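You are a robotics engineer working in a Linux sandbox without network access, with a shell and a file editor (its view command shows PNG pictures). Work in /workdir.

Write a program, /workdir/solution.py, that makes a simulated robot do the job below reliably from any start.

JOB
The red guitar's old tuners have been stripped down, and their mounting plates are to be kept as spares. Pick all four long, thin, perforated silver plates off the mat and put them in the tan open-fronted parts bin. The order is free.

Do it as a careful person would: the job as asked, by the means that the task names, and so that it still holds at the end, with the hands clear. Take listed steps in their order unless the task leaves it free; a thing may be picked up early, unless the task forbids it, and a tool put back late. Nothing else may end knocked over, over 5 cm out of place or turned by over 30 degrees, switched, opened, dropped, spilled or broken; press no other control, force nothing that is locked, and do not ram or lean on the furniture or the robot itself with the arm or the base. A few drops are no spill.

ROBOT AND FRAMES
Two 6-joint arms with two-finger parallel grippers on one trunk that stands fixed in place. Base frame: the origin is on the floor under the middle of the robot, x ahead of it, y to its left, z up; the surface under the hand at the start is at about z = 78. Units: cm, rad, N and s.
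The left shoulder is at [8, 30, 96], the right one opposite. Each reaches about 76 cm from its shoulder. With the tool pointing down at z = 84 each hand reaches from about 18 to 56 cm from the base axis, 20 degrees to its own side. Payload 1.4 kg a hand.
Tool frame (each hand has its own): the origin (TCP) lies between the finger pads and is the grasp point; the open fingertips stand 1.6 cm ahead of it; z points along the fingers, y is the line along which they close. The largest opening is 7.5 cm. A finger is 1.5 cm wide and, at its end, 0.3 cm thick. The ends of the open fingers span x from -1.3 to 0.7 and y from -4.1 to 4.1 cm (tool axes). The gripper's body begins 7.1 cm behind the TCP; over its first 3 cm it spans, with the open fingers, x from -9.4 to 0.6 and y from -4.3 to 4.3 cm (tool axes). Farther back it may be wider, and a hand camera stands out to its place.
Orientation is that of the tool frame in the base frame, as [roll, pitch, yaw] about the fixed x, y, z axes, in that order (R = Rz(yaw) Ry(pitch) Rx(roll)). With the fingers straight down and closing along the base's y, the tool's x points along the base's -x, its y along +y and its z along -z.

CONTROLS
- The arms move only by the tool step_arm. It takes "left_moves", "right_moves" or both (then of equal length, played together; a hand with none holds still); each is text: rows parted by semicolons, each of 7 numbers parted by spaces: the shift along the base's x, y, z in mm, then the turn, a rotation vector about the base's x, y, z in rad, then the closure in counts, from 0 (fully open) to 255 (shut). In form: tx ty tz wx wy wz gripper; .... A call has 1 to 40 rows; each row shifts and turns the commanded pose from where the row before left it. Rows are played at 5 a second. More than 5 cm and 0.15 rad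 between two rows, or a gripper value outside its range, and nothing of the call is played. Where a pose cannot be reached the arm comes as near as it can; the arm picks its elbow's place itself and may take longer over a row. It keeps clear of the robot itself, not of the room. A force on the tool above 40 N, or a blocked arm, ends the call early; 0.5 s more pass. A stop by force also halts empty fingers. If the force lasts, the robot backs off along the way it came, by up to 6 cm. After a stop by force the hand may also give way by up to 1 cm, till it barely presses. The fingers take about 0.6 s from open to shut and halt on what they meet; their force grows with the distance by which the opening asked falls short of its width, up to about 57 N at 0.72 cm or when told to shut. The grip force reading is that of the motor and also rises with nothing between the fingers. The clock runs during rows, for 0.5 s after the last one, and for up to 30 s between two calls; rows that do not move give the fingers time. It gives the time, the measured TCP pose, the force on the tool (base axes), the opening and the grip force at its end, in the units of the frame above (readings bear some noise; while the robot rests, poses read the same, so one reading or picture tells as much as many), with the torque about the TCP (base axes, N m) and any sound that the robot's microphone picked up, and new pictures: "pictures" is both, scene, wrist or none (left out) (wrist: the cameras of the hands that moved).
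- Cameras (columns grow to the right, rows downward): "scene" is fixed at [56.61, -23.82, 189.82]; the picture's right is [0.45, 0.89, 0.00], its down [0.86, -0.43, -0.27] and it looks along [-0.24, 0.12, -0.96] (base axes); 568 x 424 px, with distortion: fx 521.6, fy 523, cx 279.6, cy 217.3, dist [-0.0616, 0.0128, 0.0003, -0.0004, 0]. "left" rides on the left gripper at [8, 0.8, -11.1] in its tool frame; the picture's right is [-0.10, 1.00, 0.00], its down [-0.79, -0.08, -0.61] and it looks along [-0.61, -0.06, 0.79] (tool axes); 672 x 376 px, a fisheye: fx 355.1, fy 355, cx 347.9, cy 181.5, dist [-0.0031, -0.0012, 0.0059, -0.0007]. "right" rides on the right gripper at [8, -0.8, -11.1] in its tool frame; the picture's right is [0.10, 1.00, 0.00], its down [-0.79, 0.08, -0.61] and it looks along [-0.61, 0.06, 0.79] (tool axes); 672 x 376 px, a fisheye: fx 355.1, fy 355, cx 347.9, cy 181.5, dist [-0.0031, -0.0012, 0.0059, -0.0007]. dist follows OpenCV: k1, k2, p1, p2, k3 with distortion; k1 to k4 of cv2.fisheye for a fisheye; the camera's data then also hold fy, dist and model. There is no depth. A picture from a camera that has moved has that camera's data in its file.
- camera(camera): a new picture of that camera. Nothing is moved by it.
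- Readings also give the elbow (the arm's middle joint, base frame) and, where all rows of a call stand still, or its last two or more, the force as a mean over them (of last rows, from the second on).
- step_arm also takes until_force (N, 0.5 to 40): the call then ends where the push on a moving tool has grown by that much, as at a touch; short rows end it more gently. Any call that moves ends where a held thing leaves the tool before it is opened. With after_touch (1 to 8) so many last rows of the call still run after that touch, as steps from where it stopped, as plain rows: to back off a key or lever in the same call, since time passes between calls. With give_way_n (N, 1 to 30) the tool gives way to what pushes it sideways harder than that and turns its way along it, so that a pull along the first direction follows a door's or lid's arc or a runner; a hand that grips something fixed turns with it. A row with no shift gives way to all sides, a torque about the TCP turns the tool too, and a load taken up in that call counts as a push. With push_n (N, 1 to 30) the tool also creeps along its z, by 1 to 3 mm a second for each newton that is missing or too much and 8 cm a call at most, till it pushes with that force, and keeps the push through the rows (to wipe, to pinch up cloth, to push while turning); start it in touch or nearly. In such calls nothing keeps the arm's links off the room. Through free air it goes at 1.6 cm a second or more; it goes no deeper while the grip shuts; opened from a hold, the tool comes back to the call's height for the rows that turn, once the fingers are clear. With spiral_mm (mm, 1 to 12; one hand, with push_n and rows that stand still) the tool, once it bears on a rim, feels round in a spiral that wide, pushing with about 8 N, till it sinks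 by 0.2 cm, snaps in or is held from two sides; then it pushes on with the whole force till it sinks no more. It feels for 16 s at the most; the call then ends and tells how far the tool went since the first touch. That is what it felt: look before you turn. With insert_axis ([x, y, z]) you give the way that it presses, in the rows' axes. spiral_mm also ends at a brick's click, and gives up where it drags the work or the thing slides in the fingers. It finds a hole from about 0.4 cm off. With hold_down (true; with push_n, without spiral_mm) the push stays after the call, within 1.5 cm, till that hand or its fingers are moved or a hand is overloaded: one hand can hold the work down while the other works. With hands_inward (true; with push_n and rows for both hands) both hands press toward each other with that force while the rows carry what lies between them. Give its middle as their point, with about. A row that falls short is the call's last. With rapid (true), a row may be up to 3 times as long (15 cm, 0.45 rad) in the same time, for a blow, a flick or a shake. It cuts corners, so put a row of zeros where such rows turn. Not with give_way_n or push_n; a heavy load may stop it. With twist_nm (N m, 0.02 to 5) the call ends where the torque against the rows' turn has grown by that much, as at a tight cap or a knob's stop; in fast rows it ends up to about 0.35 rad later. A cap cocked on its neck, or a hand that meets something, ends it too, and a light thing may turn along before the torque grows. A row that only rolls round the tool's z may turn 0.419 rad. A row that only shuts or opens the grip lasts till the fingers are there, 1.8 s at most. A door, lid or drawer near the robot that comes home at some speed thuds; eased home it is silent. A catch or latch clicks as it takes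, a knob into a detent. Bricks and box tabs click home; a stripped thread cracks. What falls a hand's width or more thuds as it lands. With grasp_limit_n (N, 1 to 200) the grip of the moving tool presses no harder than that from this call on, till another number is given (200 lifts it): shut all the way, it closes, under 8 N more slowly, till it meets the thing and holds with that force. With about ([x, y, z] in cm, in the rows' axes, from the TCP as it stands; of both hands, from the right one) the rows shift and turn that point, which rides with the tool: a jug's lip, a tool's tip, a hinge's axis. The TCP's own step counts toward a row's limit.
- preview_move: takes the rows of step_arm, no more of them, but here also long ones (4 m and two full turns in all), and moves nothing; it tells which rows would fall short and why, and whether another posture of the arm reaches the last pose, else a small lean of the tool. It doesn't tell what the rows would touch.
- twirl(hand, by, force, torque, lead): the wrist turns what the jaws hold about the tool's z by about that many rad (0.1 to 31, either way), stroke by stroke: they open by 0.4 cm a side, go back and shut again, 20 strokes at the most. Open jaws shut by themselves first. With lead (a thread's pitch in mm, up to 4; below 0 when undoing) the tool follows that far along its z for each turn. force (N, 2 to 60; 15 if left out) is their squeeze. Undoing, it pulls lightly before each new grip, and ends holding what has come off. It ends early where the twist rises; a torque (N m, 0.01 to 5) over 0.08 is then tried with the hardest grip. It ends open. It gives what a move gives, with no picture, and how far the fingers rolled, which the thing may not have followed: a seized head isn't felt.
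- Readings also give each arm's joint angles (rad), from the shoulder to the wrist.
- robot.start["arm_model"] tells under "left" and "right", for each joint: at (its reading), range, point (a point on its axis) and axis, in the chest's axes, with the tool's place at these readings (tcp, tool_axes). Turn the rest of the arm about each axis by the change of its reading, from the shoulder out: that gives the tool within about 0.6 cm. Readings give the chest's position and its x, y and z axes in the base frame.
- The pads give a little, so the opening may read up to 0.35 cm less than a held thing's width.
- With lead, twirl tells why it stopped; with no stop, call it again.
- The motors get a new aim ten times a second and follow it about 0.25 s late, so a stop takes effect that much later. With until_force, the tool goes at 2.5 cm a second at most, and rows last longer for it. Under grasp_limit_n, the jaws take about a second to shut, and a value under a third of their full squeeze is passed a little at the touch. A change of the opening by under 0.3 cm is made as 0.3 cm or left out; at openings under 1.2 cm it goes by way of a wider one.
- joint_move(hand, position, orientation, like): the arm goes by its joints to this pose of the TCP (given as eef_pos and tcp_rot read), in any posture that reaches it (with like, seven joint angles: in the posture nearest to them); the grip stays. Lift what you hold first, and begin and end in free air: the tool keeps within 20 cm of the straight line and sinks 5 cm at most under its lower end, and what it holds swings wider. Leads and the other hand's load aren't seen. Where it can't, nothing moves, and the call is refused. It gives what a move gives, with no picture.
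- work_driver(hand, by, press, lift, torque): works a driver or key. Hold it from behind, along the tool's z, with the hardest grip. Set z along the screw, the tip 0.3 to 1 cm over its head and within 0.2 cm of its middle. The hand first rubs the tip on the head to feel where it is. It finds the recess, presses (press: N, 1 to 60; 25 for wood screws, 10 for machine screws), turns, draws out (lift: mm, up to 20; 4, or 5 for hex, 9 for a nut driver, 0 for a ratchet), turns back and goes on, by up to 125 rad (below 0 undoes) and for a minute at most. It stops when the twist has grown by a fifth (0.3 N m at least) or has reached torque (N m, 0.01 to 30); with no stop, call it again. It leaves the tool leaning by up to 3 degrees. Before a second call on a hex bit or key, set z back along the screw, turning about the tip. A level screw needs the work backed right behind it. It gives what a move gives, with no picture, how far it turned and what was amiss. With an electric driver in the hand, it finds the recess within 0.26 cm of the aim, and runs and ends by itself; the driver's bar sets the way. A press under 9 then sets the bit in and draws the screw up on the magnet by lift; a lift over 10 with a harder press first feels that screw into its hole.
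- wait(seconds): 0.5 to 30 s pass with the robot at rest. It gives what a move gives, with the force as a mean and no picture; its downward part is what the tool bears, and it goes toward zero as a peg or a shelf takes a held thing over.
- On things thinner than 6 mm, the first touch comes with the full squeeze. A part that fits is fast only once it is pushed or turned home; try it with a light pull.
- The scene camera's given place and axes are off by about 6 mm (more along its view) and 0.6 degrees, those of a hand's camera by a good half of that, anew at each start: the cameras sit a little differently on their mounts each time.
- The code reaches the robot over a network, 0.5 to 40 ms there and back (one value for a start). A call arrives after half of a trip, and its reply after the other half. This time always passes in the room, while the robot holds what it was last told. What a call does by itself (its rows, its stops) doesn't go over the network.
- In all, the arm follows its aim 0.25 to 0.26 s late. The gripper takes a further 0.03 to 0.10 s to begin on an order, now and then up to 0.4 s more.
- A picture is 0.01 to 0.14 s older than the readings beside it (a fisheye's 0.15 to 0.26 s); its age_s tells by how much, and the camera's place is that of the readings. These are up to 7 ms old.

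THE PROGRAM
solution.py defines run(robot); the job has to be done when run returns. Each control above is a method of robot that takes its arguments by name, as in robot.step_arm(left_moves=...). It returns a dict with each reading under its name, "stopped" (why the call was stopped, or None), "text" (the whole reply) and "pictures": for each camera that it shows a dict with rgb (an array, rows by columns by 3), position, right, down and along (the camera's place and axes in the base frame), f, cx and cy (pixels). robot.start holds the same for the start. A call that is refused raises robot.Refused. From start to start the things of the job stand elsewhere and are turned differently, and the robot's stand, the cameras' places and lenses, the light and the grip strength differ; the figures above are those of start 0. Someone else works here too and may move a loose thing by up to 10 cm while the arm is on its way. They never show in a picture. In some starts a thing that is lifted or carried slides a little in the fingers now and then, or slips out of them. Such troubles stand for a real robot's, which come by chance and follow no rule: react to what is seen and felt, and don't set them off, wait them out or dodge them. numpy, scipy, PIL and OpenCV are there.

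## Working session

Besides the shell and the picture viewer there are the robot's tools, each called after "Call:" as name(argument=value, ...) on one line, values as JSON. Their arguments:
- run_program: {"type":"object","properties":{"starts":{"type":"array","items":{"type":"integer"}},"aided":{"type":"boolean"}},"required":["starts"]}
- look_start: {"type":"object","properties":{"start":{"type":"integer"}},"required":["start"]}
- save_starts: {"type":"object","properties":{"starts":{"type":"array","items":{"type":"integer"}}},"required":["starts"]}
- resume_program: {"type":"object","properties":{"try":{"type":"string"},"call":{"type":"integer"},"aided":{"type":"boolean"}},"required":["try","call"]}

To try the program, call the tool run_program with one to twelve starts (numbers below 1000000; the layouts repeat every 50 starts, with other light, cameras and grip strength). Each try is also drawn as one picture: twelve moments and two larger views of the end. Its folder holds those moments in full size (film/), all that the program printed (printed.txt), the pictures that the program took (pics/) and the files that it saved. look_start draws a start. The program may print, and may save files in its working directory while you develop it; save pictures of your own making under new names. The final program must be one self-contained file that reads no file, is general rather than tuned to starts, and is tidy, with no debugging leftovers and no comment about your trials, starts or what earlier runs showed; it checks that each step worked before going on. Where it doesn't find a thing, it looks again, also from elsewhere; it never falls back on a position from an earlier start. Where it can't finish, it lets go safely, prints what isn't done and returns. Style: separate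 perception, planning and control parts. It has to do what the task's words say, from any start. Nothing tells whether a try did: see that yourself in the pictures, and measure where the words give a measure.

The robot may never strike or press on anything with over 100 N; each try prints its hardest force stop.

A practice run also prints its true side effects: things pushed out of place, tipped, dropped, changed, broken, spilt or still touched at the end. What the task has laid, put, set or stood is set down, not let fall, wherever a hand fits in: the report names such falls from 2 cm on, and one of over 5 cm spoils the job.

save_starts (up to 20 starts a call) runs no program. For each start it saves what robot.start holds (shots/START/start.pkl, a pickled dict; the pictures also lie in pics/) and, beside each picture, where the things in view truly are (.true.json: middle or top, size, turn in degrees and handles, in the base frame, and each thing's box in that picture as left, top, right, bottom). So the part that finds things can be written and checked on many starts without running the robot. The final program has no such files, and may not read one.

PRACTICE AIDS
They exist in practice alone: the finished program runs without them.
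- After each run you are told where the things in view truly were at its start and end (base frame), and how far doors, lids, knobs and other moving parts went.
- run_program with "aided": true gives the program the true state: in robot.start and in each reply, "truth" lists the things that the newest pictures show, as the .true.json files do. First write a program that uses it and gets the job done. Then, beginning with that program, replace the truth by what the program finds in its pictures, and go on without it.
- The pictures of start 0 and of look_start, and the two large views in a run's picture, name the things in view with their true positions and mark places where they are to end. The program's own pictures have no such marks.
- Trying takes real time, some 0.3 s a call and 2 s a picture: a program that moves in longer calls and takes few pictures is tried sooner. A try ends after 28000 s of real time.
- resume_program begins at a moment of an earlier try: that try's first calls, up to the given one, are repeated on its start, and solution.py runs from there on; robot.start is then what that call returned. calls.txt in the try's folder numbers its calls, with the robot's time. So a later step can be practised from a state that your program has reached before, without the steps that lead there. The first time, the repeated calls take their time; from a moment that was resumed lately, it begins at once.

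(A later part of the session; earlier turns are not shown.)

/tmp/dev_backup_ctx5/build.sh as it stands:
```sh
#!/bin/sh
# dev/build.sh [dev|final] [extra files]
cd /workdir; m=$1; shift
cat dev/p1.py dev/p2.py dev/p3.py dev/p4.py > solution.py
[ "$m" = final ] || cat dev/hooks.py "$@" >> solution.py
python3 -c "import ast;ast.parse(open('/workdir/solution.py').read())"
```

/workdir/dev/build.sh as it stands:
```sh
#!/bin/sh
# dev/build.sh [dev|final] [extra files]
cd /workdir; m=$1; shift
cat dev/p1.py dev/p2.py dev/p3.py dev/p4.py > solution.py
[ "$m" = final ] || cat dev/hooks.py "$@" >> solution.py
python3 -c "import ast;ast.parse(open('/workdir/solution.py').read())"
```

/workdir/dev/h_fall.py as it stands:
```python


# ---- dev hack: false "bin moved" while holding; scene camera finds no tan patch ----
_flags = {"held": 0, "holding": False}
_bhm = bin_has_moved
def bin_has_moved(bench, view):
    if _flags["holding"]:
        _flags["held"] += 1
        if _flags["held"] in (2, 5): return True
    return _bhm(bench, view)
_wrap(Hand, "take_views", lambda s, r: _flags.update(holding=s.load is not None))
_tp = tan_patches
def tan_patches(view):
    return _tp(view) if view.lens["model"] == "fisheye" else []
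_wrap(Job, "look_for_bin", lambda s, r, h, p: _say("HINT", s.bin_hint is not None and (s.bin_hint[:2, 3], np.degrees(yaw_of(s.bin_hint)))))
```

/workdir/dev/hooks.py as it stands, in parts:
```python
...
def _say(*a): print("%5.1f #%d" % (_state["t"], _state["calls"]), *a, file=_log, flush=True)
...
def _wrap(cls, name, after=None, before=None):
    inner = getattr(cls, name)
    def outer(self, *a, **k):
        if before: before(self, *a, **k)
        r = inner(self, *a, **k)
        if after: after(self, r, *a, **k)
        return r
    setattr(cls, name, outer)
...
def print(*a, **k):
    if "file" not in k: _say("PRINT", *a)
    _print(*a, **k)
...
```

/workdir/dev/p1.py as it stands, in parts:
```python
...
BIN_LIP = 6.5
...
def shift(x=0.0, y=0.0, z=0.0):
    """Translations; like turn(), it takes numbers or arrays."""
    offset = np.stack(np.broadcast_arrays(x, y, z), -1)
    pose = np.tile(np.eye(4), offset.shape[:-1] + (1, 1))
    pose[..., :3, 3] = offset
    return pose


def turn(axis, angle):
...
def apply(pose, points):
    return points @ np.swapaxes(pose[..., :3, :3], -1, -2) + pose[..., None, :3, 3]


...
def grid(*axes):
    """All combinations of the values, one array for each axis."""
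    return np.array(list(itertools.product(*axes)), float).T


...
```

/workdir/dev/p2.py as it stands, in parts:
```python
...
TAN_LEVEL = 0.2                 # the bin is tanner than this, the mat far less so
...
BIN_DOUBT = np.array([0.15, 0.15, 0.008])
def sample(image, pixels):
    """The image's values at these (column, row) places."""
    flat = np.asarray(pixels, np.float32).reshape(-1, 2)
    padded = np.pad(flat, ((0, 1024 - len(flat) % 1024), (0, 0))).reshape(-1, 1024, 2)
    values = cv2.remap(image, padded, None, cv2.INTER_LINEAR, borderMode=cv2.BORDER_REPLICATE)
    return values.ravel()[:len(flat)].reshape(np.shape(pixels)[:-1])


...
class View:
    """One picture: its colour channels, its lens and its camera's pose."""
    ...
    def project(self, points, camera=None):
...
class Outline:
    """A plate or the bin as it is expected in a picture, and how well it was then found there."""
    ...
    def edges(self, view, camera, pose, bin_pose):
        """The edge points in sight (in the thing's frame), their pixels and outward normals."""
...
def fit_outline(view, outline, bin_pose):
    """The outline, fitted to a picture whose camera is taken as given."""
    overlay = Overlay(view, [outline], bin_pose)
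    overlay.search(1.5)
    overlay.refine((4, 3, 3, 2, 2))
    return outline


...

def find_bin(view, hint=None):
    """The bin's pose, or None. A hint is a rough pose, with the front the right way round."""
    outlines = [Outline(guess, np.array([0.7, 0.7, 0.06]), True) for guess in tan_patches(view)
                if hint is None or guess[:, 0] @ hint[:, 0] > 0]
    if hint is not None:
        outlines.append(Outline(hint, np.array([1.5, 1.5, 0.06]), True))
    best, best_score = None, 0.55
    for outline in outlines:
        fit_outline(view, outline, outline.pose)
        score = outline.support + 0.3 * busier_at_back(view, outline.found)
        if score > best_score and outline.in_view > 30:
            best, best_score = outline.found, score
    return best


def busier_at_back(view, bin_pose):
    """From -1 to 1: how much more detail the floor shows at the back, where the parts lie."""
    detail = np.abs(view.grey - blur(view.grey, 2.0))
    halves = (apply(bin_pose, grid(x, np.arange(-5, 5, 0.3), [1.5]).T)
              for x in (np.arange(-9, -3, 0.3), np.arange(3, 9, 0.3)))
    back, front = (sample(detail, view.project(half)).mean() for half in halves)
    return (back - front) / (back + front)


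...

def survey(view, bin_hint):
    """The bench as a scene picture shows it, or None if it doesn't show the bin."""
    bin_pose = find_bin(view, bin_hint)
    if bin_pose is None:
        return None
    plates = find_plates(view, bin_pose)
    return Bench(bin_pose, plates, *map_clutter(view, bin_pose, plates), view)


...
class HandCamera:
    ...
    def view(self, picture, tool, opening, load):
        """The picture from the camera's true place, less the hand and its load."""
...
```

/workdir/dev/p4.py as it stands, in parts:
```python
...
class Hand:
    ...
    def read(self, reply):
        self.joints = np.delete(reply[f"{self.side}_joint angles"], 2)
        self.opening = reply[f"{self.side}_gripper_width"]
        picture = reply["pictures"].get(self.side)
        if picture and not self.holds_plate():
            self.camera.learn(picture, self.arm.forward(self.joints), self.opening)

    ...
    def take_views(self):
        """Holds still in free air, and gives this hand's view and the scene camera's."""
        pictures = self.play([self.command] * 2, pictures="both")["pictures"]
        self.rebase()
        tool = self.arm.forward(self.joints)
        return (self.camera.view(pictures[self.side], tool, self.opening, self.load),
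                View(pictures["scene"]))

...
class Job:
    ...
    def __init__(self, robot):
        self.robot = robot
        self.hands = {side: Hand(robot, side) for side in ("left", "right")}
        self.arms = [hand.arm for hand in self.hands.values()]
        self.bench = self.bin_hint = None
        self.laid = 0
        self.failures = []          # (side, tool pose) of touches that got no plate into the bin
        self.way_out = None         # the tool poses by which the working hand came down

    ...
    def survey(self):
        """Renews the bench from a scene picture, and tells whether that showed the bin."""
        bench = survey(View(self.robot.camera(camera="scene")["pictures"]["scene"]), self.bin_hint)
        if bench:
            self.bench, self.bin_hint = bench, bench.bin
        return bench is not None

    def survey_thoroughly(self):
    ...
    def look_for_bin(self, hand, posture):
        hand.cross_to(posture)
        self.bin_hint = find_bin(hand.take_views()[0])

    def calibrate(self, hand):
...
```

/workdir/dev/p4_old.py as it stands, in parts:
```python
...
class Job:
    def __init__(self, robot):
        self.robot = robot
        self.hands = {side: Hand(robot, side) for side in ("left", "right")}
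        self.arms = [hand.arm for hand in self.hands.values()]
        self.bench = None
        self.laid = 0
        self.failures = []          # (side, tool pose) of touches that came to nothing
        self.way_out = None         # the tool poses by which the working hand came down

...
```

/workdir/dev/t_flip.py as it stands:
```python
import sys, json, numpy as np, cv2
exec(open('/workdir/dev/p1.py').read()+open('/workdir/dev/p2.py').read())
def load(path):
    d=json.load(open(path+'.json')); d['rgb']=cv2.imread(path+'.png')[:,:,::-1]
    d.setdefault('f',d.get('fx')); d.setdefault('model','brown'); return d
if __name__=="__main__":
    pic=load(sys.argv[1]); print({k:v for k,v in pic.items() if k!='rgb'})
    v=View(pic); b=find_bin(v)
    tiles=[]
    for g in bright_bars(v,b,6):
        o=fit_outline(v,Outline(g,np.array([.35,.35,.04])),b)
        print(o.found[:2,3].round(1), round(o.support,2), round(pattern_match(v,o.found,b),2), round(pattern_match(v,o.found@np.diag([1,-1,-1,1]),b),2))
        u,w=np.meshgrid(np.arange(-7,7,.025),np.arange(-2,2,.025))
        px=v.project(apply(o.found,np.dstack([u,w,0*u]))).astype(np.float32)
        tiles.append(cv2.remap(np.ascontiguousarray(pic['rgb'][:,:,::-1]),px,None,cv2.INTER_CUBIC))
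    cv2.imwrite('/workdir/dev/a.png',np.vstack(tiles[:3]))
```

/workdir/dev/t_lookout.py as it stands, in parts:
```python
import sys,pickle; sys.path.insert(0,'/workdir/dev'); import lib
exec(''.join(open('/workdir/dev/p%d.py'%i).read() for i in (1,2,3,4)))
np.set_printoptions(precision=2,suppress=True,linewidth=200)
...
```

Call:
run_program(starts=[200,207,215,218], aided=true)

```text
start 200: the program ran to its end; ended at 53 s after 17 calls; force stops 0; side effects: none; picture: runs/024_start200/film.png
truly, at the start (base frame, cm): tuner plate middle [31.0, -45.5, 78.2], turned -66.0 degrees; parts bin middle [33.4, -23.7, 84.2], turned -157.0 degrees; tuner plate middle [21.6, -36.8, 78.2], turned -75.0 degrees; tuner plate middle [54.7, -21.4, 78.2], turned -55.0 degrees; tuner plate middle [39.5, -1.6, 78.2], turned -151.0 degrees; red guitar low E-string tuning key middle [19.7, -71.2, 85.0], turned to 0.0 degrees (shut 0.0, open 360.0); red guitar A-string tuning key middle [23.5, -70.6, 84.5], turned to 0.0 degrees (shut 0.0, open 360.0); low E tuner middle [20.6, -73.7, 85.0], turned to -0.0 degrees (shut -1.0, open 1.0); low E string post middle [21.1, -73.7, 86.7], turned to -0.0 degrees (shut 0.0, open 360.0); A tuner middle [24.3, -73.1, 84.4], turned to -0.0 degrees (shut -1.0, open 1.0); A string post middle [24.9, -73.2, 86.2], turned to -0.0 degrees (shut 0.0, open 360.0); loose string post middle [33.1, -65.7, 78.3], turned 151.0 degrees; tuner washer middle [28.2, -73.4, 78.0], turned 37.0 degrees; high E string post middle [21.8, -78.6, 86.7], turned to 0.0 degrees (shut 0.0, open 360.0); B string post middle [25.5, -78.2, 86.2], turned to 0.0 degrees (shut 0.0, open 360.0); tuner washer middle [33.6, -70.7, 78.0], turned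 -135.0 degrees
truly, at the end (base frame, cm): tuner plate middle [31.0, -45.5, 78.2], turned -66.0 degrees; parts bin middle [33.4, -23.7, 84.2], turned -157.0 degrees; tuner plate middle [21.6, -36.8, 78.2], turned -75.0 degrees; tuner plate middle [54.7, -21.4, 78.2], turned -55.0 degrees; tuner plate middle [39.5, -1.6, 78.2], turned -151.0 degrees; red guitar low E-string tuning key middle [19.7, -71.2, 85.0], turned to 0.0 degrees (shut 0.0, open 360.0); low E string post middle [21.1, -73.7, 86.7], turned to -0.0 degrees (shut 0.0, open 360.0); low E tuner middle [20.6, -73.7, 85.0], turned to -0.0 degrees (shut -1.0, open 1.0); red guitar A-string tuning key middle [23.5, -70.6, 84.5], turned to 0.0 degrees (shut 0.0, open 360.0); A string post middle [24.9, -73.2, 86.2], turned to -0.0 degrees (shut 0.0, open 360.0); high E string post middle [21.8, -78.6, 86.7], turned to 0.0 degrees (shut 0.0, open 360.0); A tuner middle [24.3, -73.1, 84.4], turned to -0.0 degrees (shut -1.0, open 1.0); red guitar D-string tuning key middle [27.3, -69.9, 83.9], turned to 0.0 degrees (shut 0.0, open 360.0); D string post middle [28.7, -72.5, 85.7], turned to -0.0 degrees (shut 0.0, open 360.0); B string post middle [25.5, -78.2, 86.2], turned to 0.0 degrees (shut 0.0, open 360.0); G string post middle [29.4, -77.9, 85.7], turned to 0.0 degrees (shut 0.0, open 360.0)
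truly, parts that move: red guitar low E-string tuning key turns from 0 (shut) to 360 (open) degrees: 0 at the start, 0 to 0 on the way, 0 at the end; red guitar A-string tuning key turns from 0 (shut) to 360 (open) degrees: 0 at the start, 0 to 0 on the way, 0 at the end; low E tuner turns from -1 (shut) to 1 (open) degrees: -0 at the start, -0 to -0 on the way, -0 at the end; low E string post turns from 0 (shut) to 360 (open) degrees: -0 at the start, -0 to -0 on the way, -0 at the end; A tuner turns from -1 (shut) to 1 (open) degrees: -0 at the start, -0 to -0 on the way, -0 at the end; A string post turns from 0 (shut) to 360 (open) degrees: -0 at the start, -0 to -0 on the way, -0 at the end; high E string post turns from 0 (shut) to 360 (open) degrees: 0 at the start, 0 to 0 on the way, 0 at the end; B string post turns from 0 (shut) to 360 (open) degrees: 0 at the start, 0 to 0 on the way, 0 at the end

start 207: the program ran to its end; ended at 53 s after 17 calls; force stops 0; side effects: none; picture: runs/024_start207/film.png
truly, at the start (base frame, cm): tuner plate middle [48.8, -15.5, 78.2], turned -9.0 degrees; parts bin middle [42.5, 4.7, 84.2], turned -9.0 degrees; tuner plate middle [29.4, -13.8, 78.2], turned 148.0 degrees; tuner plate middle [45.3, 24.6, 78.2], turned -162.0 degrees; tuner plate middle [28.2, 25.5, 78.2], turned -73.0 degrees; stock tuner key middle [40.1, 12.2, 79.6], turned to 0.0 degrees (shut 0.0, open 360.0); stock tuner middle [42.3, 12.8, 79.5], turned -116.0 degrees; stock tuner key middle [45.6, 11.0, 79.6], turned to 0.0 degrees (shut 0.0, open 360.0); stock tuner middle [47.7, 11.9, 79.5], turned -107.0 degrees; stock tuner key middle [39.4, 8.7, 79.6], turned to 0.0 degrees (shut 0.0, open 360.0); stock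 tuner middle [41.7, 8.6, 79.5], turned -134.0 degrees; stock tuner key middle [44.8, 7.5, 79.6], turned to 0.0 degrees (shut 0.0, open 360.0); stock tuner middle [47.1, 7.8, 79.5], turned -125.0 degrees; steel parts dish middle [66.0, 32.0, 80.1], turned -90.0 degrees; red guitar low E-string tuning key middle [69.3, -41.4, 85.0], turned to 0.0 degrees (shut 0.0, open 360.0); red guitar A-string tuning key middle [71.5, -38.3, 84.5], turned to 0.0 degrees (shut 0.0, open 360.0)
truly, at the end (base frame, cm): tuner plate middle [48.8, -15.5, 78.2], turned -9.0 degrees; parts bin middle [42.5, 4.7, 84.2], turned -9.0 degrees; tuner plate middle [29.4, -13.8, 78.2], turned 148.0 degrees; tuner plate middle [45.3, 24.6, 78.2], turned -162.0 degrees; tuner plate middle [28.2, 25.5, 78.2], turned -73.0 degrees; red guitar's saddle middle [34.7, -94.8, 88.3], turned -128.0 degrees; red cutaway guitar middle [54.2, -69.4, 83.3], turned -128.0 degrees
truly, parts that move: stock tuner key turns from 0 (shut) to 360 (open) degrees: 0 at the start, 0 to 0 on the way, 0 at the end; stock tuner key turns from 0 (shut) to 360 (open) degrees: 0 at the start, 0 to 0 on the way, 0 at the end; stock tuner key turns from 0 (shut) to 360 (open) degrees: 0 at the start, 0 to 0 on the way, 0 at the end; stock tuner key turns from 0 (shut) to 360 (open) degrees: 0 at the start, 0 to 0 on the way, 0 at the end; red guitar low E-string tuning key turns from 0 (shut) to 360 (open) degrees: 0 at the start, 0 to 0 on the way, 0 at the end; red guitar A-string tuning key turns from 0 (shut) to 360 (open) degrees: 0 at the start, 0 to 0 on the way, 0 at the end; low E tuner turns from -1 (shut) to 1 (open) degrees: -0 at the start, -0 to -0 on the way, -0 at the end; low E string post turns from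 0 (shut) to 360 (open) degrees: -0 at the start, -0 to -0 on the way, -0 at the end

start 215: the program ran to its end; ended at 53 s after 17 calls; force stops 0; side effects: none; picture: runs/024_start215/film.png
truly, at the start (base frame, cm): tuner plate middle [64.6, -14.9, 78.2], turned 17.0 degrees; parts bin middle [54.8, 4.5, 84.2], turned 66.0 degrees; tuner plate middle [45.5, -12.8, 78.2], turned -12.0 degrees; tuner plate middle [54.7, 24.3, 78.2], turned 179.0 degrees; tuner plate middle [56.1, 28.1, 78.2], turned 0.0 degrees; stock tuner middle [49.2, 11.4, 79.5], turned -32.0 degrees; stock tuner key middle [49.5, 9.1, 79.6], turned to 0.0 degrees (shut 0.0, open 360.0); stock tuner middle [53.0, 9.8, 79.5], turned -50.0 degrees; stock tuner middle [47.0, 6.4, 79.5], turned -41.0 degrees; stock tuner key middle [52.7, 7.5, 79.6], turned to 0.0 degrees (shut 0.0, open 360.0); stock tuner key middle [47.0, 4.1, 79.6], turned to 0.0 degrees (shut 0.0, open 360.0); stock tuner middle [50.8, 4.8, 79.5], turned -59.0 degrees; stock tuner key middle [50.1, 2.6, 79.6], turned to 0.0 degrees (shut 0.0, open 360.0); steel parts dish middle [71.0, 32.0, 80.1], turned -90.0 degrees; red guitar low E-string tuning key middle [74.3, -41.4, 85.0], turned to 0.0 degrees (shut 0.0, open 360.0); red guitar A-string tuning key middle [76.5, -38.3, 84.5], turned to 0.0 degrees (shut 0.0, open 360.0)
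truly, at the end (base frame, cm): tuner plate middle [64.6, -14.9, 78.2], turned 17.0 degrees; parts bin middle [54.8, 4.5, 84.2], turned 66.0 degrees; tuner plate middle [45.5, -12.8, 78.2], turned -12.0 degrees; tuner plate middle [54.7, 24.3, 78.2], turned 179.0 degrees; tuner plate middle [56.1, 28.1, 78.2], turned 0.0 degrees; red guitar's saddle middle [39.7, -94.8, 88.3], turned -128.0 degrees; red cutaway guitar middle [59.2, -69.4, 83.3], turned -128.0 degrees
truly, parts that move: stock tuner key turns from 0 (shut) to 360 (open) degrees: 0 at the start, 0 to 0 on the way, 0 at the end; stock tuner key turns from 0 (shut) to 360 (open) degrees: 0 at the start, 0 to 0 on the way, 0 at the end; stock tuner key turns from 0 (shut) to 360 (open) degrees: 0 at the start, 0 to 0 on the way, 0 at the end; stock tuner key turns from 0 (shut) to 360 (open) degrees: 0 at the start, 0 to 0 on the way, 0 at the end; red guitar low E-string tuning key turns from 0 (shut) to 360 (open) degrees: 0 at the start, 0 to 0 on the way, 0 at the end; red guitar A-string tuning key turns from 0 (shut) to 360 (open) degrees: 0 at the start, 0 to 0 on the way, 0 at the end; low E tuner turns from -1 (shut) to 1 (open) degrees: -0 at the start, -0 to -0 on the way, -0 at the end; red guitar D-string tuning key turns from 0 (shut) to 360 (open) degrees: 0 at the start, 0 to 0 on the way, 0 at the end

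start 218: the program ran to its end; ended at 53 s after 17 calls; force stops 0; side effects: none; picture: runs/024_start218/film.png
truly, at the start (base frame, cm): tuner plate middle [50.6, -9.9, 78.2], turned -60.0 degrees; parts bin middle [48.0, 7.0, 84.2], turned -90.0 degrees; tuner plate middle [39.4, -4.1, 78.2], turned -6.0 degrees; tuner plate middle [60.1, 22.9, 78.2], turned 139.0 degrees; tuner plate middle [29.3, 25.1, 78.2], turned 74.0 degrees; stock tuner key middle [51.5, 10.7, 79.6], turned to 0.0 degrees (shut 0.0, open 360.0); stock tuner middle [51.7, 8.4, 79.5], turned 145.0 degrees; stock tuner key middle [55.0, 10.6, 79.6], turned to 0.0 degrees (shut 0.0, open 360.0); stock tuner middle [55.9, 8.4, 79.5], turned 163.0 degrees; steel parts dish middle [66.0, 37.0, 80.1], turned -90.0 degrees; stock tuner key middle [51.1, 5.2, 79.6], turned to 0.0 degrees (shut 0.0, open 360.0); red guitar low E-string tuning key middle [69.3, -36.4, 85.0], turned to 0.0 degrees (shut 0.0, open 360.0); stock tuner key middle [54.7, 4.9, 79.6], turned to 0.0 degrees (shut 0.0, open 360.0); stock tuner middle [51.8, 2.9, 79.5], turned 154.0 degrees; red guitar A-string tuning key middle [71.5, -33.3, 84.5], turned to 0.0 degrees (shut 0.0, open 360.0); stock tuner middle [56.0, 3.0, 79.5], turned 172.0 degrees
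truly, at the end (base frame, cm): tuner plate middle [50.6, -9.9, 78.2], turned -60.0 degrees; parts bin middle [48.0, 7.0, 84.2], turned -90.0 degrees; tuner plate middle [39.4, -4.1, 78.2], turned -6.0 degrees; tuner plate middle [60.1, 22.9, 78.2], turned 139.0 degrees; tuner plate middle [29.3, 25.1, 78.2], turned 74.0 degrees; red guitar's saddle middle [34.7, -89.8, 88.3], turned -128.0 degrees; red cutaway guitar middle [54.2, -64.4, 83.3], turned -128.0 degrees
truly, parts that move: stock tuner key turns from 0 (shut) to 360 (open) degrees: 0 at the start, 0 to 0 on the way, 0 at the end; stock tuner key turns from 0 (shut) to 360 (open) degrees: 0 at the start, 0 to 0 on the way, 0 at the end; stock tuner key turns from 0 (shut) to 360 (open) degrees: 0 at the start, 0 to 0 on the way, 0 at the end; red guitar low E-string tuning key turns from 0 (shut) to 360 (open) degrees: 0 at the start, 0 to 0 on the way, 0 at the end; stock tuner key turns from 0 (shut) to 360 (open) degrees: 0 at the start, 0 to 0 on the way, 0 at the end; red guitar A-string tuning key turns from 0 (shut) to 360 (open) degrees: 0 at the start, 0 to 0 on the way, 0 at the end; low E tuner turns from -1 (shut) to 1 (open) degrees: -0 at the start, -0 to -0 on the way, -0 at the end; low E string post turns from 0 (shut) to 360 (open) degrees: -0 at the start, -0 to -0 on the way, -0 at the end
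```

```bash
cd /workdir; cat > dev/t_lookout2.py <<'E'
import sys,pickle,glob,time; sys.path.insert(0,'/workdir/dev'); import lib
exec(''.join(open('/workdir/dev/p%d.py'%i).read() for i in (1,2)))
np.set_printoptions(precision=1,suppress=True,linewidth=200)
yaw_of=lambda p:np.degrees(np.arctan2(p[1,0],p[0,0]))
rows=[]; tp=tan_patches
for f in sorted(glob.glob('runs/024*/lookouts.pkl')):
    scene,out=pickle.load(open(f,'rb')); sv=View(scene); tan_patches=tp; B=find_bin(sv); row=[]
    for lens,cam,op in out:
        v=View(lens); v.camera,v.open=cam,op; tan_patches=tp; t0=time.time()
        G=list(tp(v)); H=find_bin(v); t1=time.time()-t0
        tan_patches=lambda v:[]; S=find_bin(sv,H) if H is not None else None
        d=lambda P:None if P is None else (np.r_[(P-B)[:2,3],yaw_of(np.linalg.inv(B)@P)])
        print(f[5:17],[d(g) for g in G[::2]],'hint',d(H),'scene',d(S),'%.1fs'%t1)
        im=lens['rgb'][:,:,::-1].copy()
        if H is not None:
            for u in Outline(H,BIN_DOUBT,True).edges(v,cam,H,H)[1]: cv2.circle(im,tuple(int(x) for x in u),2,(0,0,255),-1)
        row.append(cv2.resize(im,(400,224)))
    rows.append(np.hstack(row))
cv2.imwrite('dev/a.png',np.vstack(rows))
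E
python3 dev/t_lookout2.py
```

```text
024_start200 [array([ 45. ,  57.6, -23. ]), array([0.6, 8.1, 2.2])] hint None scene None 0.1s
024_start200 [] hint None scene None 0.0s
024_start200 [array([-5.5, 14.8, -4.5])] hint [ -4.2  12.6 179.9] scene None 0.0s
024_start200 [] hint None scene None 0.0s
024_start207 [array([   0.7,   -3.3, -178.9])] hint [-0.6 -2.2  0.8] scene [-0.  -0.2  0.3] 0.0s
024_start207 [array([ -1.1,   0.7, 179.4])] hint [-2.1 -0.6 -0.4] scene [-0.  -0.2  0.2] 0.0s
024_start207 [array([   1.7,   -3.4, -178.5]), array([ -7. , -63.6,  98.9])] hint [  -0.3   -0.8 -178.6] scene [  -0.    -0.2 -179.9] 0.1s
024_start207 [array([  0. ,   2.6, 176.9])] hint [-1.9  2.7 -1.1] scene [ 0.1  0.3 -0. ] 0.0s
024_start215 [array([   3.3,   -1. , -176.2])] hint [2.7 0.8 3.7] scene [-0.  -0.   0.1] 0.0s
024_start215 [array([ 3.4,  1.8, 91.4])] hint None scene None 0.0s
024_start215 [array([   2.1,    1.4, -175.2]), array([  -8.4,  -58.9, -155.4])] hint [   2.3    3.2 -175. ] scene [  -0.2    0.1 -179.9] 0.1s
024_start215 [array([-36.9, -21.2,  35.1])] hint None scene None 0.0s
024_start218 [array([ 4.3,  1.3, -3.2]), array([ -15.2,  -56.5, -162.8])] hint [ 2.6  3.2 -4. ] scene [ 0.  0. -0.] 0.1s
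024_start218 [array([   0.3,   -4.4, -179.7])] hint None scene None 0.0s
024_start218 [array([ 1.3,  4.4, -4.9]), array([ -18.3,  -60.6, -156.9]), array([ -19.2,  -40.5, -171. ])] hint [ -0.9   5.6 177. ] scene None 0.1s
024_start218 [array([ -2.9,  -5.6, -90.9])] hint None scene None 0.0s
```

View /workdir/dev/a.png

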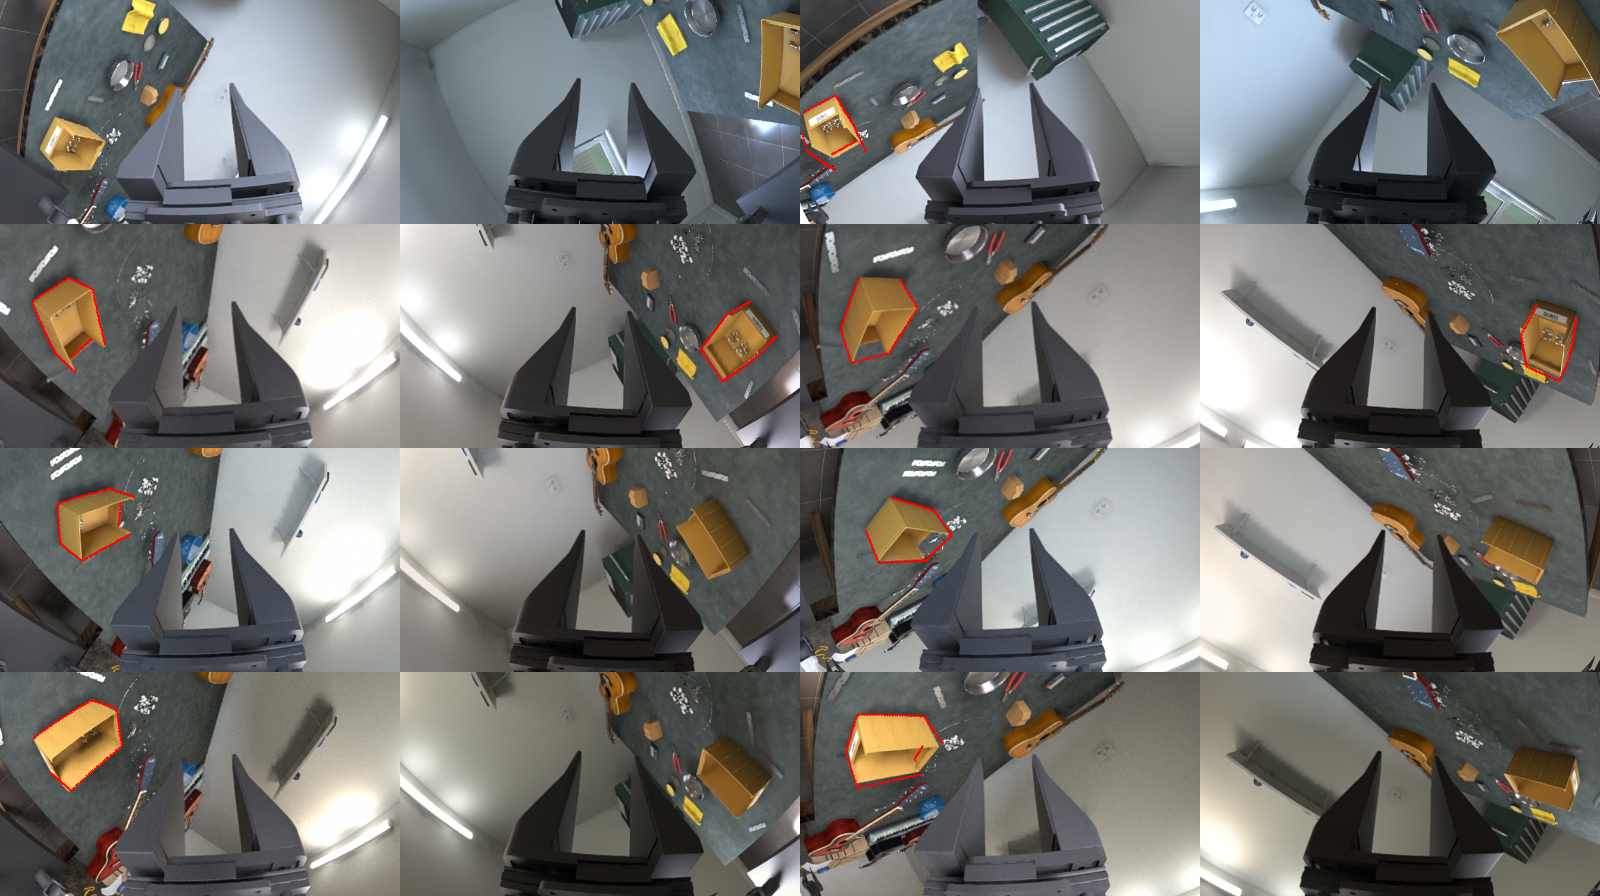

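```bash
cd /workdir; python3 - <<'E'
def sub(f,a,b):
    s=open(f).read(); assert s.count(a)==1,(f,a,s.count(a)); open(f,'w').write(s.replace(a,b))
p1,p2,p3,p4=['dev/p%d.py'%i for i in (1,2,3,4)]
sub(p2,'''def find_bin(view, hint=None):
    """The bin's pose, or None. A hint is a rough pose, with the front the right way round."""
    outlines = [Outline(guess, np.array([0.7, 0.7, 0.06]), True) for guess in tan_patches(view)
                if hint is None or guess[:, 0] @ hint[:, 0] > 0]
    if hint is not None:
        outlines.append(Outline(hint, np.array([1.5, 1.5, 0.06]), True))
''','''def find_bin(view, last_pose=None, sightings=()):
    """The bin's pose, or None. Sightings are the tan patches of another camera's picture."""
    outlines = [Outline(guess, np.array([0.7, 0.7, 0.06]), True) for guess in tan_patches(view)
                if last_pose is None or guess[:, 0] @ last_pose[:, 0] > 0]
    if last_pose is not None:
        outlines.append(Outline(last_pose, np.array([1.5, 1.5, 0.06]), True))
    outlines += [Outline(guess @ turn("z", yaw), np.array([3.0, 3.0, 0.06]), True)
                 for guess in sightings for yaw in np.arange(12) * np.pi / 12]
''')
sub(p2,'''def survey(view, bin_hint):
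    """The bench as a scene picture shows it, or None if it doesn't show the bin."""
    bin_pose = find_bin(view, bin_hint)
''','''def survey(view, earlier=None, sightings=()):
    """The bench as a scene picture shows it, or None if it doesn't show the bin."""
    bin_pose = find_bin(view, earlier and earlier.bin, sightings)
''')
sub(p4,"        self.bench = self.bin_hint = None\n","        self.bench = None\n        self.sightings = []         # where a hand's camera saw what may be the bin\n")
sub(p4,'''        bench = survey(View(self.robot.camera(camera="scene")["pictures"]["scene"]), self.bin_hint)
        if bench:
            self.bench, self.bin_hint = bench, bench.bin
        return bench is not None
''','''        view = View(self.robot.camera(camera="scene")["pictures"]["scene"])
        bench = survey(view, self.bench, self.sightings)
        self.bench, self.sightings = bench or self.bench, []
        return bench is not None
''')
sub(p4,"        self.bin_hint = find_bin(hand.take_views()[0])\n","        self.sightings = list(tan_patches(hand.take_views()[0]))\n")
s=open('dev/h_fall.py').read(); s=s[:s.index('_wrap(Job, "look_for_bin"')]+'_wrap(Job, "look_for_bin", lambda s, r, h, p: _say("SIGHT", [g[:2, 3] for g in s.sightings[::2]]))\n'; open('dev/h_fall.py','w').write(s)
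s=open('dev/t_lookout2.py').read()
s=s.replace("G=list(tp(v)); H=find_bin(v); t1=time.time()-t0","G=list(tp(v)); H=None").replace("S=find_bin(sv,H) if H is not None else None","S=find_bin(sv,None,G); t1=time.time()-t0")
open('dev/t_lookout2.py','w').write(s)
E
python3 dev/t_lookout2.py; grep -n "bin_hint" dev/p?.py dev/hooks.py
```

```text
024_start200 [array([ 45. ,  57.6, -23. ]), array([0.6, 8.1, 2.2])] hint None scene [-0.  0.  0.] 0.7s
024_start200 [] hint None scene None 0.0s
024_start200 [array([-5.5, 14.8, -4.5])] hint None scene [-6.2 14.5  0.4] 0.4s
024_start200 [] hint None scene None 0.0s
024_start207 [array([   0.7,   -3.3, -178.9])] hint None scene [-0.  -0.2  0.2] 0.5s
024_start207 [array([ -1.1,   0.7, 179.4])] hint None scene [-0.  -0.2  0.5] 0.5s
024_start207 [array([   1.7,   -3.4, -178.5]), array([ -7. , -63.6,  98.9])] hint None scene [-0.  -0.1 -0.2] 0.7s
024_start207 [array([  0. ,   2.6, 176.9])] hint None scene [-0.  -0.1  0. ] 0.4s
024_start215 [array([   3.3,   -1. , -176.2])] hint None scene [-0.  -0.   0.1] 0.4s
024_start215 [array([ 3.4,  1.8, 91.4])] hint None scene [-0. -0.  0.] 0.4s
024_start215 [array([   2.1,    1.4, -175.2]), array([  -8.4,  -58.9, -155.4])] hint None scene [-0.  -0.   0.1] 0.7s
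024_start215 [array([-36.9, -21.2,  35.1])] hint None scene None 0.4s
024_start218 [array([ 4.3,  1.3, -3.2]), array([ -15.2,  -56.5, -162.8])] hint None scene [ 0. -0. -0.] 0.8s
024_start218 [array([   0.3,   -4.4, -179.7])] hint None scene [-0.  -0.  -0.2] 0.4s
024_start218 [array([ 1.3,  4.4, -4.9]), array([ -18.3,  -60.6, -156.9]), array([ -19.2,  -40.5, -171. ])] hint None scene [-0.  -0.  -0.1] 1.1s
024_start218 [array([ -2.9,  -5.6, -90.9])] hint None scene [-0.  -0.  -0.2] 0.4s
```

```bash
cd /workdir; cat > dev/t_binscore.py <<'E'
import sys,pickle,glob,time,re,json; sys.path.insert(0,'/workdir/dev')
from t_flip import *
res=[]
for d in sorted(glob.glob('runs/01[2679]_*')+glob.glob('runs/02[02]_*')+glob.glob('runs/009_*')):
    fs=sorted(glob.glob(d+'/pics/*_scene.png')); lone=[f for f in fs if not glob.glob(f[:-9]+'[lr]*.png')]
    for f in (lone[0],lone[-1]):
        v=View(load(f[:-4])); B=find_bin(v)
        if B is None: print('none',f); continue
        o=fit_outline(v,Outline(B,np.array([.3,.3,.02]),True),B)
        pts=apply(B,grid(np.arange(-10,11,1),np.arange(-6,7,1),[BIN_LIP]).T)
        res.append((round(o.support+.3*busier_at_back(v,B),2),round(o.support,2),round(float((sample(v.tan-np.median(v.tan),v.project(pts))>TAN_LEVEL).mean()),2),f[5:-10]))
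print(len(res)); [print(*r) for r in sorted(res)[:6]]; [print(*r) for r in sorted(res,key=lambda r:r[2])[:4]]
scene,out=pickle.load(open('runs/024_start200/lookouts.pkl','rb')); v=View(scene); B=shift(-6.2,14.5)@find_bin(v)
o=fit_outline(v,Outline(B,np.array([.3,.3,.02]),True),B);pts=apply(B,grid(np.arange(-10,11,1),np.arange(-6,7,1),[BIN_LIP]).T); print(o.support,busier_at_back(v,B),(sample(v.tan-np.median(v.tan),v.project(pts))>TAN_LEVEL).mean())
E
python3 dev/t_binscore.py
```

```text
82
0.66 0.76 0.76 009_start8/pics/155
0.87 0.72 0.98 009_start8/pics/007
0.89 0.89 0.77 012_start63/pics/156
0.89 0.91 0.82 017_start169/pics/213
0.91 0.89 0.73 012_start53/pics/140
0.92 0.98 0.78 016_start118/pics/163
1.05 0.93 0.66 009_start3/pics/155
0.95 0.89 0.68 009_start0/pics/125
1.02 1.0 0.7 009_start11/pics/153
1.06 0.99 0.7 017_start153/pics/143
0.22727272727272727 0.6031024 0.29304029304029305
```

```bash
cd /workdir; python3 - <<'E'
s=open('dev/p2.py').read()
a=s.index("def find_bin("); b=s.index("def busier_at_back")
s=s[:a]+'''def find_bin(view, last_pose=None, sightings=()):
    """The bin's pose, or None. Sightings are the tan patches of another camera's picture."""
    guesses = [(pose, 0.7) for pose in tan_patches(view)]
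    guesses += [(pose @ turn("z", yaw), 3.0) for pose in sightings
                for yaw in np.arange(12) * np.pi / 12]
    if last_pose is not None:
        guesses = [guess for guess in guesses if guess[0][:, 0] @ last_pose[:, 0] > 0]
        guesses.append((last_pose, 1.5))
    inside = grid(np.arange(-10, 11), np.arange(-6, 7), [BIN_LIP]).T
    tan, rated = view.tan - np.median(view.tan), []
    for pose, doubt in guesses:
        outline = fit_outline(view, Outline(pose, np.array([doubt, doubt, 0.06]), True), pose)
        tan_share = np.mean(sample(tan, view.project(apply(outline.found, inside))) > TAN_LEVEL)
        if outline.in_view > 30 and outline.support > 0.5 and tan_share > 0.4:
            score = outline.support + 0.3 * busier_at_back(view, outline.found)
            rated.append((score, outline.found))
    return max(rated, key=lambda entry: entry[0])[1] if rated else None


'''+s[b:]
open('dev/p2.py','w').write(s)
E
python3 dev/t_lookout2.py | cut -c1-14,60-; python3 dev/t_binscore.py; dev/build.sh dev dev/h_fall.py
```

```text
024_start200 [, 2.2])] hint None scene [-0.  0.  0.] 0.6s
024_start200 [
024_start200 [ne 0.4s
024_start200 [
024_start207 [ene [-0.  -0.2  0.2] 0.4s
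024_start207 [ [-0.  -0.2  0.5] 0.4s
024_start207 [, -63.6,  98.9])] hint None scene [-0.  -0.1 -0.2] 0.6s
024_start207 [ [-0.  -0.1  0. ] 0.4s
024_start215 [ene [-0.  -0.   0.1] 0.4s
024_start215 [0. -0.  0.] 0.4s
024_start215 [4,  -58.9, -155.4])] hint None scene [-0.  -0.   0.1] 0.6s
024_start215 [ None 0.3s
024_start218 [6.5, -162.8])] hint None scene [ 0. -0. -0.] 0.7s
024_start218 [ene [-0.  -0.  -0.2] 0.4s
024_start218 [0.6, -156.9]), array([ -19.2,  -40.5, -171. ])] hint None scene [-0.  -0.  -0.1] 1.0s
024_start218 [ [-0.  -0.  -0.2] 0.4s
82
0.66 0.76 0.76 009_start8/pics/155
0.87 0.72 0.98 009_start8/pics/007
0.89 0.89 0.77 012_start63/pics/156
0.89 0.91 0.82 017_start169/pics/213
0.91 0.89 0.73 012_start53/pics/140
0.92 0.98 0.78 016_start118/pics/163
1.05 0.93 0.66 009_start3/pics/155
0.95 0.89 0.68 009_start0/pics/125
1.02 1.0 0.7 009_start11/pics/153
1.06 0.99 0.7 017_start153/pics/143
0.22727272727272727 0.6031024 0.29304029304029305
```

Call:
run_program(starts=[151,155,157,166], aided=true)

```text
start 151: the program ran to its end; ended at 350 s after 158 calls; force stops 0; side effects: none; picture: runs/025_start151/film.png
truly, at the start (base frame, cm): tuner plate middle [48.3, -24.9, 78.2], turned 18.0 degrees; parts bin middle [44.5, -9.0, 84.2], turned 76.0 degrees; tuner plate middle [27.4, -20.9, 78.2], turned -90.0 degrees; tuner plate middle [62.7, 6.1, 78.2], turned 169.0 degrees; tuner plate middle [38.2, 9.6, 78.2], turned 128.0 degrees; stock tuner key middle [40.2, -11.7, 79.6], turned to 0.0 degrees (shut 0.0, open 360.0); stock tuner middle [40.6, -9.4, 79.5], turned -49.0 degrees; stock tuner key middle [41.9, -6.4, 79.6], turned to 0.0 degrees (shut 0.0, open 360.0); stock tuner key middle [38.5, -5.3, 79.6], turned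 to 0.0 degrees (shut 0.0, open 360.0); stock tuner middle [41.9, -4.1, 79.5], turned -40.0 degrees; steel parts dish middle [66.0, 22.0, 80.1], turned -90.0 degrees; polishing cloth middle [64.0, 48.0, 78.7], its own corners [[55.2, 53.3, 78.3], [57.1, 39.8, 78.6], [72.9, 41.7, 78.7], [70.8, 56.5, 78.4]], 95% lying open; loose string post middle [73.9, -27.4, 78.3], turned -151.0 degrees; red guitar low E-string tuning key middle [69.3, -51.4, 85.0], turned to 0.0 degrees (shut 0.0, open 360.0); red guitar A-string tuning key middle [71.5, -48.3, 84.5], turned to 0.0 degrees (shut 0.0, open 360.0); loose string post middle [75.1, -25.8, 78.3], turned -175.0 degrees
truly, at the end (base frame, cm): tuner plate middle [49.5, -9.1, 79.2], turned -5.0 degrees; parts bin middle [44.5, -9.0, 84.2], turned 76.0 degrees; tuner plate middle [48.4, -11.2, 78.6], turned -13.0 degrees; tuner plate middle [48.4, -11.2, 79.0], turned 167.0 degrees; tuner plate middle [49.4, -9.1, 78.6], turned 166.0 degrees; red cutaway guitar middle [54.2, -79.4, 83.3], turned -128.0 degrees
truly, parts that move: stock tuner key turns from 0 (shut) to 360 (open) degrees: 0 at the start, 0 to 0 on the way, 0 at the end; stock tuner key turns from 0 (shut) to 360 (open) degrees: 0 at the start, 0 to 0 on the way, 0 at the end; stock tuner key turns from 0 (shut) to 360 (open) degrees: 0 at the start, 0 to 0 on the way, 0 at the end; red guitar low E-string tuning key turns from 0 (shut) to 360 (open) degrees: 0 at the start, 0 to 0 on the way, 0 at the end; red guitar A-string tuning key turns from 0 (shut) to 360 (open) degrees: 0 at the start, 0 to 0 on the way, 0 at the end; red guitar D-string tuning key turns from 0 (shut) to 360 (open) degrees: 0 at the start, 0 to 0 on the way, 0 at the end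; stock tuner post turns from 0 (shut) to 360 (open) degrees: 0 at the start, 0 to 0 on the way, 0 at the end; stock tuner post turns from 0 (shut) to 360 (open) degrees: 0 at the start, 0 to 0 on the way, 0 at the end
right hand: the bin has been moved
left hand: the bin has been moved
All four plates were laid in the bin, and none is left on the mat.

start 155: the program ran to its end; ended at 409 s after 172 calls; force stops 0; side effects: none; picture: runs/025_start155/film.png
truly, at the start (base frame, cm): tuner plate middle [50.6, -18.1, 78.2], turned 81.0 degrees; parts bin middle [44.8, -2.9, 84.2], turned 89.0 degrees; tuner plate middle [42.6, -17.8, 78.2], turned -90.0 degrees; tuner plate middle [41.6, 29.3, 78.2], turned -137.0 degrees; tuner plate middle [43.1, 14.5, 78.2], turned 98.0 degrees; stock tuner key middle [41.2, -6.5, 79.6], turned to 0.0 degrees (shut 0.0, open 360.0); stock tuner key middle [37.7, -6.3, 79.6], turned to 0.0 degrees (shut 0.0, open 360.0); stock tuner middle [41.0, -4.2, 79.5], turned -36.0 degrees; stock tuner middle [36.8, -4.2, 79.5], turned -18.0 degrees; steel parts dish middle [66.0, 27.0, 80.1], turned -90.0 degrees; stock tuner middle [36.9, 1.3, 79.5], turned -9.0 degrees; stock tuner middle [41.1, 1.2, 79.5], turned -27.0 degrees; stock tuner key middle [41.7, -1.0, 79.6], turned to 0.0 degrees (shut 0.0, open 360.0); stock tuner key middle [38.2, -0.7, 79.6], turned to 0.0 degrees (shut 0.0, open 360.0); red guitar low E-string tuning key middle [69.3, -46.4, 85.0], turned to 0.0 degrees (shut 0.0, open 360.0); red guitar A-string tuning key middle [71.5, -43.3, 84.5], turned to 0.0 degrees (shut 0.0, open 360.0)
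truly, at the end (base frame, cm): tuner plate middle [49.6, -1.1, 78.6], turned 0.0 degrees; parts bin middle [44.8, -2.9, 84.2], turned 89.0 degrees; tuner plate middle [49.0, -1.4, 79.1], turned -179.0 degrees; tuner plate middle [49.6, -3.8, 78.6], turned -178.0 degrees; tuner plate middle [49.5, -3.0, 78.8], turned -179.0 degrees; red cutaway guitar middle [54.2, -74.4, 83.3], turned -128.0 degrees
truly, parts that move: stock tuner key turns from 0 (shut) to 360 (open) degrees: 0 at the start, 0 to 0 on the way, 0 at the end; stock tuner key turns from 0 (shut) to 360 (open) degrees: 0 at the start, 0 to 0 on the way, 0 at the end; stock tuner key turns from 0 (shut) to 360 (open) degrees: 0 at the start, 0 to 0 on the way, 0 at the end; stock tuner key turns from 0 (shut) to 360 (open) degrees: 0 at the start, 0 to 0 on the way, 0 at the end; red guitar low E-string tuning key turns from 0 (shut) to 360 (open) degrees: 0 at the start, 0 to 0 on the way, 0 at the end; red guitar A-string tuning key turns from 0 (shut) to 360 (open) degrees: 0 at the start, 0 to 0 on the way, 0 at the end; red guitar D-string tuning key turns from 0 (shut) to 360 (open) degrees: 0 at the start, 0 to 0 on the way, 0 at the end; stock tuner post turns from 0 (shut) to 360 (open) degrees: 0 at the start, 0 to 0 on the way, 0 at the end
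left hand: the bin has been moved
right hand: the plate isn't where it was
right hand: the bin has been moved
right hand: the plate isn't where it was
All four plates were laid in the bin, and none is left on the mat.

start 157: the program ran to its end; ended at 368 s after 158 calls; force stops 0; side effects: none; picture: runs/025_start157/film.png
truly, at the start (base frame, cm): tuner plate middle [48.8, -15.5, 78.2], turned -9.0 degrees; parts bin middle [42.5, 4.7, 84.2], turned -9.0 degrees; tuner plate middle [29.4, -13.8, 78.2], turned 148.0 degrees; tuner plate middle [45.3, 24.6, 78.2], turned -162.0 degrees; tuner plate middle [28.2, 25.5, 78.2], turned -73.0 degrees; stock tuner key middle [40.1, 12.2, 79.6], turned to 0.0 degrees (shut 0.0, open 360.0); stock tuner middle [42.3, 12.8, 79.5], turned -116.0 degrees; stock tuner key middle [45.6, 11.0, 79.6], turned to 0.0 degrees (shut 0.0, open 360.0); stock tuner middle [47.7, 11.9, 79.5], turned -107.0 degrees; stock tuner key middle [39.4, 8.7, 79.6], turned to 0.0 degrees (shut 0.0, open 360.0); stock tuner middle [41.7, 8.6, 79.5], turned -134.0 degrees; stock tuner key middle [44.8, 7.5, 79.6], turned to 0.0 degrees (shut 0.0, open 360.0); stock tuner middle [47.1, 7.8, 79.5], turned -125.0 degrees; steel parts dish middle [66.0, 32.0, 80.1], turned -90.0 degrees; red guitar low E-string tuning key middle [69.3, -41.4, 85.0], turned to 0.0 degrees (shut 0.0, open 360.0); red guitar A-string tuning key middle [71.5, -38.3, 84.5], turned to 0.0 degrees (shut 0.0, open 360.0)
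truly, at the end (base frame, cm): tuner plate middle [40.6, 1.2, 78.6], turned 81.0 degrees; parts bin middle [42.5, 4.7, 84.2], turned -9.0 degrees; tuner plate middle [43.2, 0.7, 78.9], turned -97.0 degrees; tuner plate middle [41.8, 0.5, 78.8], turned -103.0 degrees; tuner plate middle [40.4, 0.0, 79.2], turned -96.0 degrees; red guitar's saddle middle [34.7, -94.8, 88.3], turned -128.0 degrees; red cutaway guitar middle [54.2, -69.4, 83.3], turned -128.0 degrees
truly, parts that move: stock tuner key turns from 0 (shut) to 360 (open) degrees: 0 at the start, 0 to 0 on the way, 0 at the end; stock tuner key turns from 0 (shut) to 360 (open) degrees: 0 at the start, 0 to 0 on the way, 0 at the end; stock tuner key turns from 0 (shut) to 360 (open) degrees: 0 at the start, 0 to 0 on the way, 0 at the end; stock tuner key turns from 0 (shut) to 360 (open) degrees: 0 at the start, 0 to 0 on the way, 0 at the end; red guitar low E-string tuning key turns from 0 (shut) to 360 (open) degrees: 0 at the start, 0 to 0 on the way, 0 at the end; red guitar A-string tuning key turns from 0 (shut) to 360 (open) degrees: 0 at the start, 0 to 0 on the way, 0 at the end; low E tuner turns from -1 (shut) to 1 (open) degrees: -0 at the start, -0 to -0 on the way, -0 at the end; low E string post turns from 0 (shut) to 360 (open) degrees: -0 at the start, -0 to -0 on the way, -0 at the end
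left hand: the bin has been moved
right hand: the bin has been moved
All four plates were laid in the bin, and none is left on the mat.

start 166: the program ran to its end; ended at 400 s after 180 calls; force stops 0; side effects: none; picture: runs/025_start166/film.png
truly, at the start (base frame, cm): tuner plate middle [65.5, -15.7, 78.2], turned 26.0 degrees; parts bin middle [41.5, -4.6, 84.2], turned 87.0 degrees; tuner plate middle [48.0, -20.6, 78.2], turned 17.0 degrees; tuner plate middle [62.2, 9.9, 78.2], turned 176.0 degrees; tuner plate middle [38.7, 16.9, 78.2], turned -88.0 degrees; stock tuner key middle [37.8, -8.1, 79.6], turned to 0.0 degrees (shut 0.0, open 360.0); stock tuner key middle [34.3, -7.8, 79.6], turned to 0.0 degrees (shut 0.0, open 360.0); stock tuner middle [37.7, -5.8, 79.5], turned -37.0 degrees; stock tuner middle [33.5, -5.7, 79.5], turned -19.0 degrees; stock tuner key middle [38.4, -2.6, 79.6], turned to 0.0 degrees (shut 0.0, open 360.0); stock tuner key middle [34.9, -2.2, 79.6], turned to 0.0 degrees (shut 0.0, open 360.0); stock tuner middle [37.9, -0.3, 79.5], turned -28.0 degrees; stock tuner middle [33.7, -0.2, 79.5], turned -10.0 degrees; steel parts dish middle [71.0, 27.0, 80.1], turned -90.0 degrees; red guitar low E-string tuning key middle [74.3, -46.4, 85.0], turned to 0.0 degrees (shut 0.0, open 360.0); polishing cloth middle [69.0, 53.0, 78.7], its own corners [[60.2, 58.3, 78.3], [62.1, 44.8, 78.6], [77.9, 46.7, 78.7], [75.8, 61.5, 78.4]], 95% lying open
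truly, at the end (base frame, cm): tuner plate middle [46.3, -3.7, 79.0], turned -5.0 degrees; parts bin middle [41.5, -4.6, 84.2], turned 87.0 degrees; tuner plate middle [46.0, -3.3, 78.6], turned -2.0 degrees; tuner plate middle [46.5, -6.3, 79.0], turned 170.0 degrees; tuner plate middle [46.5, -6.3, 78.6], turned -4.0 degrees; red cutaway guitar middle [59.2, -74.4, 83.3], turned -128.0 degrees
truly, parts that move: stock tuner key turns from 0 (shut) to 360 (open) degrees: 0 at the start, 0 to 0 on the way, 0 at the end; stock tuner key turns from 0 (shut) to 360 (open) degrees: 0 at the start, 0 to 0 on the way, 0 at the end; stock tuner key turns from 0 (shut) to 360 (open) degrees: 0 at the start, 0 to 0 on the way, 0 at the end; stock tuner key turns from 0 (shut) to 360 (open) degrees: 0 at the start, 0 to 0 on the way, 0 at the end; red guitar low E-string tuning key turns from 0 (shut) to 360 (open) degrees: 0 at the start, 0 to 0 on the way, 0 at the end; red guitar A-string tuning key turns from 0 (shut) to 360 (open) degrees: 0 at the start, 0 to 0 on the way, 0 at the end; red guitar D-string tuning key turns from 0 (shut) to 360 (open) degrees: 0 at the start, 0 to 0 on the way, 0 at the end; stock tuner post turns from 0 (shut) to 360 (open) degrees: 0 at the start, 0 to 0 on the way, 0 at the end
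right hand: the bin has been moved
right hand: the plate isn't where it was
left hand: the bin has been moved
right hand: the plate has left the fingers
All four plates were laid in the bin, and none is left on the mat.
```

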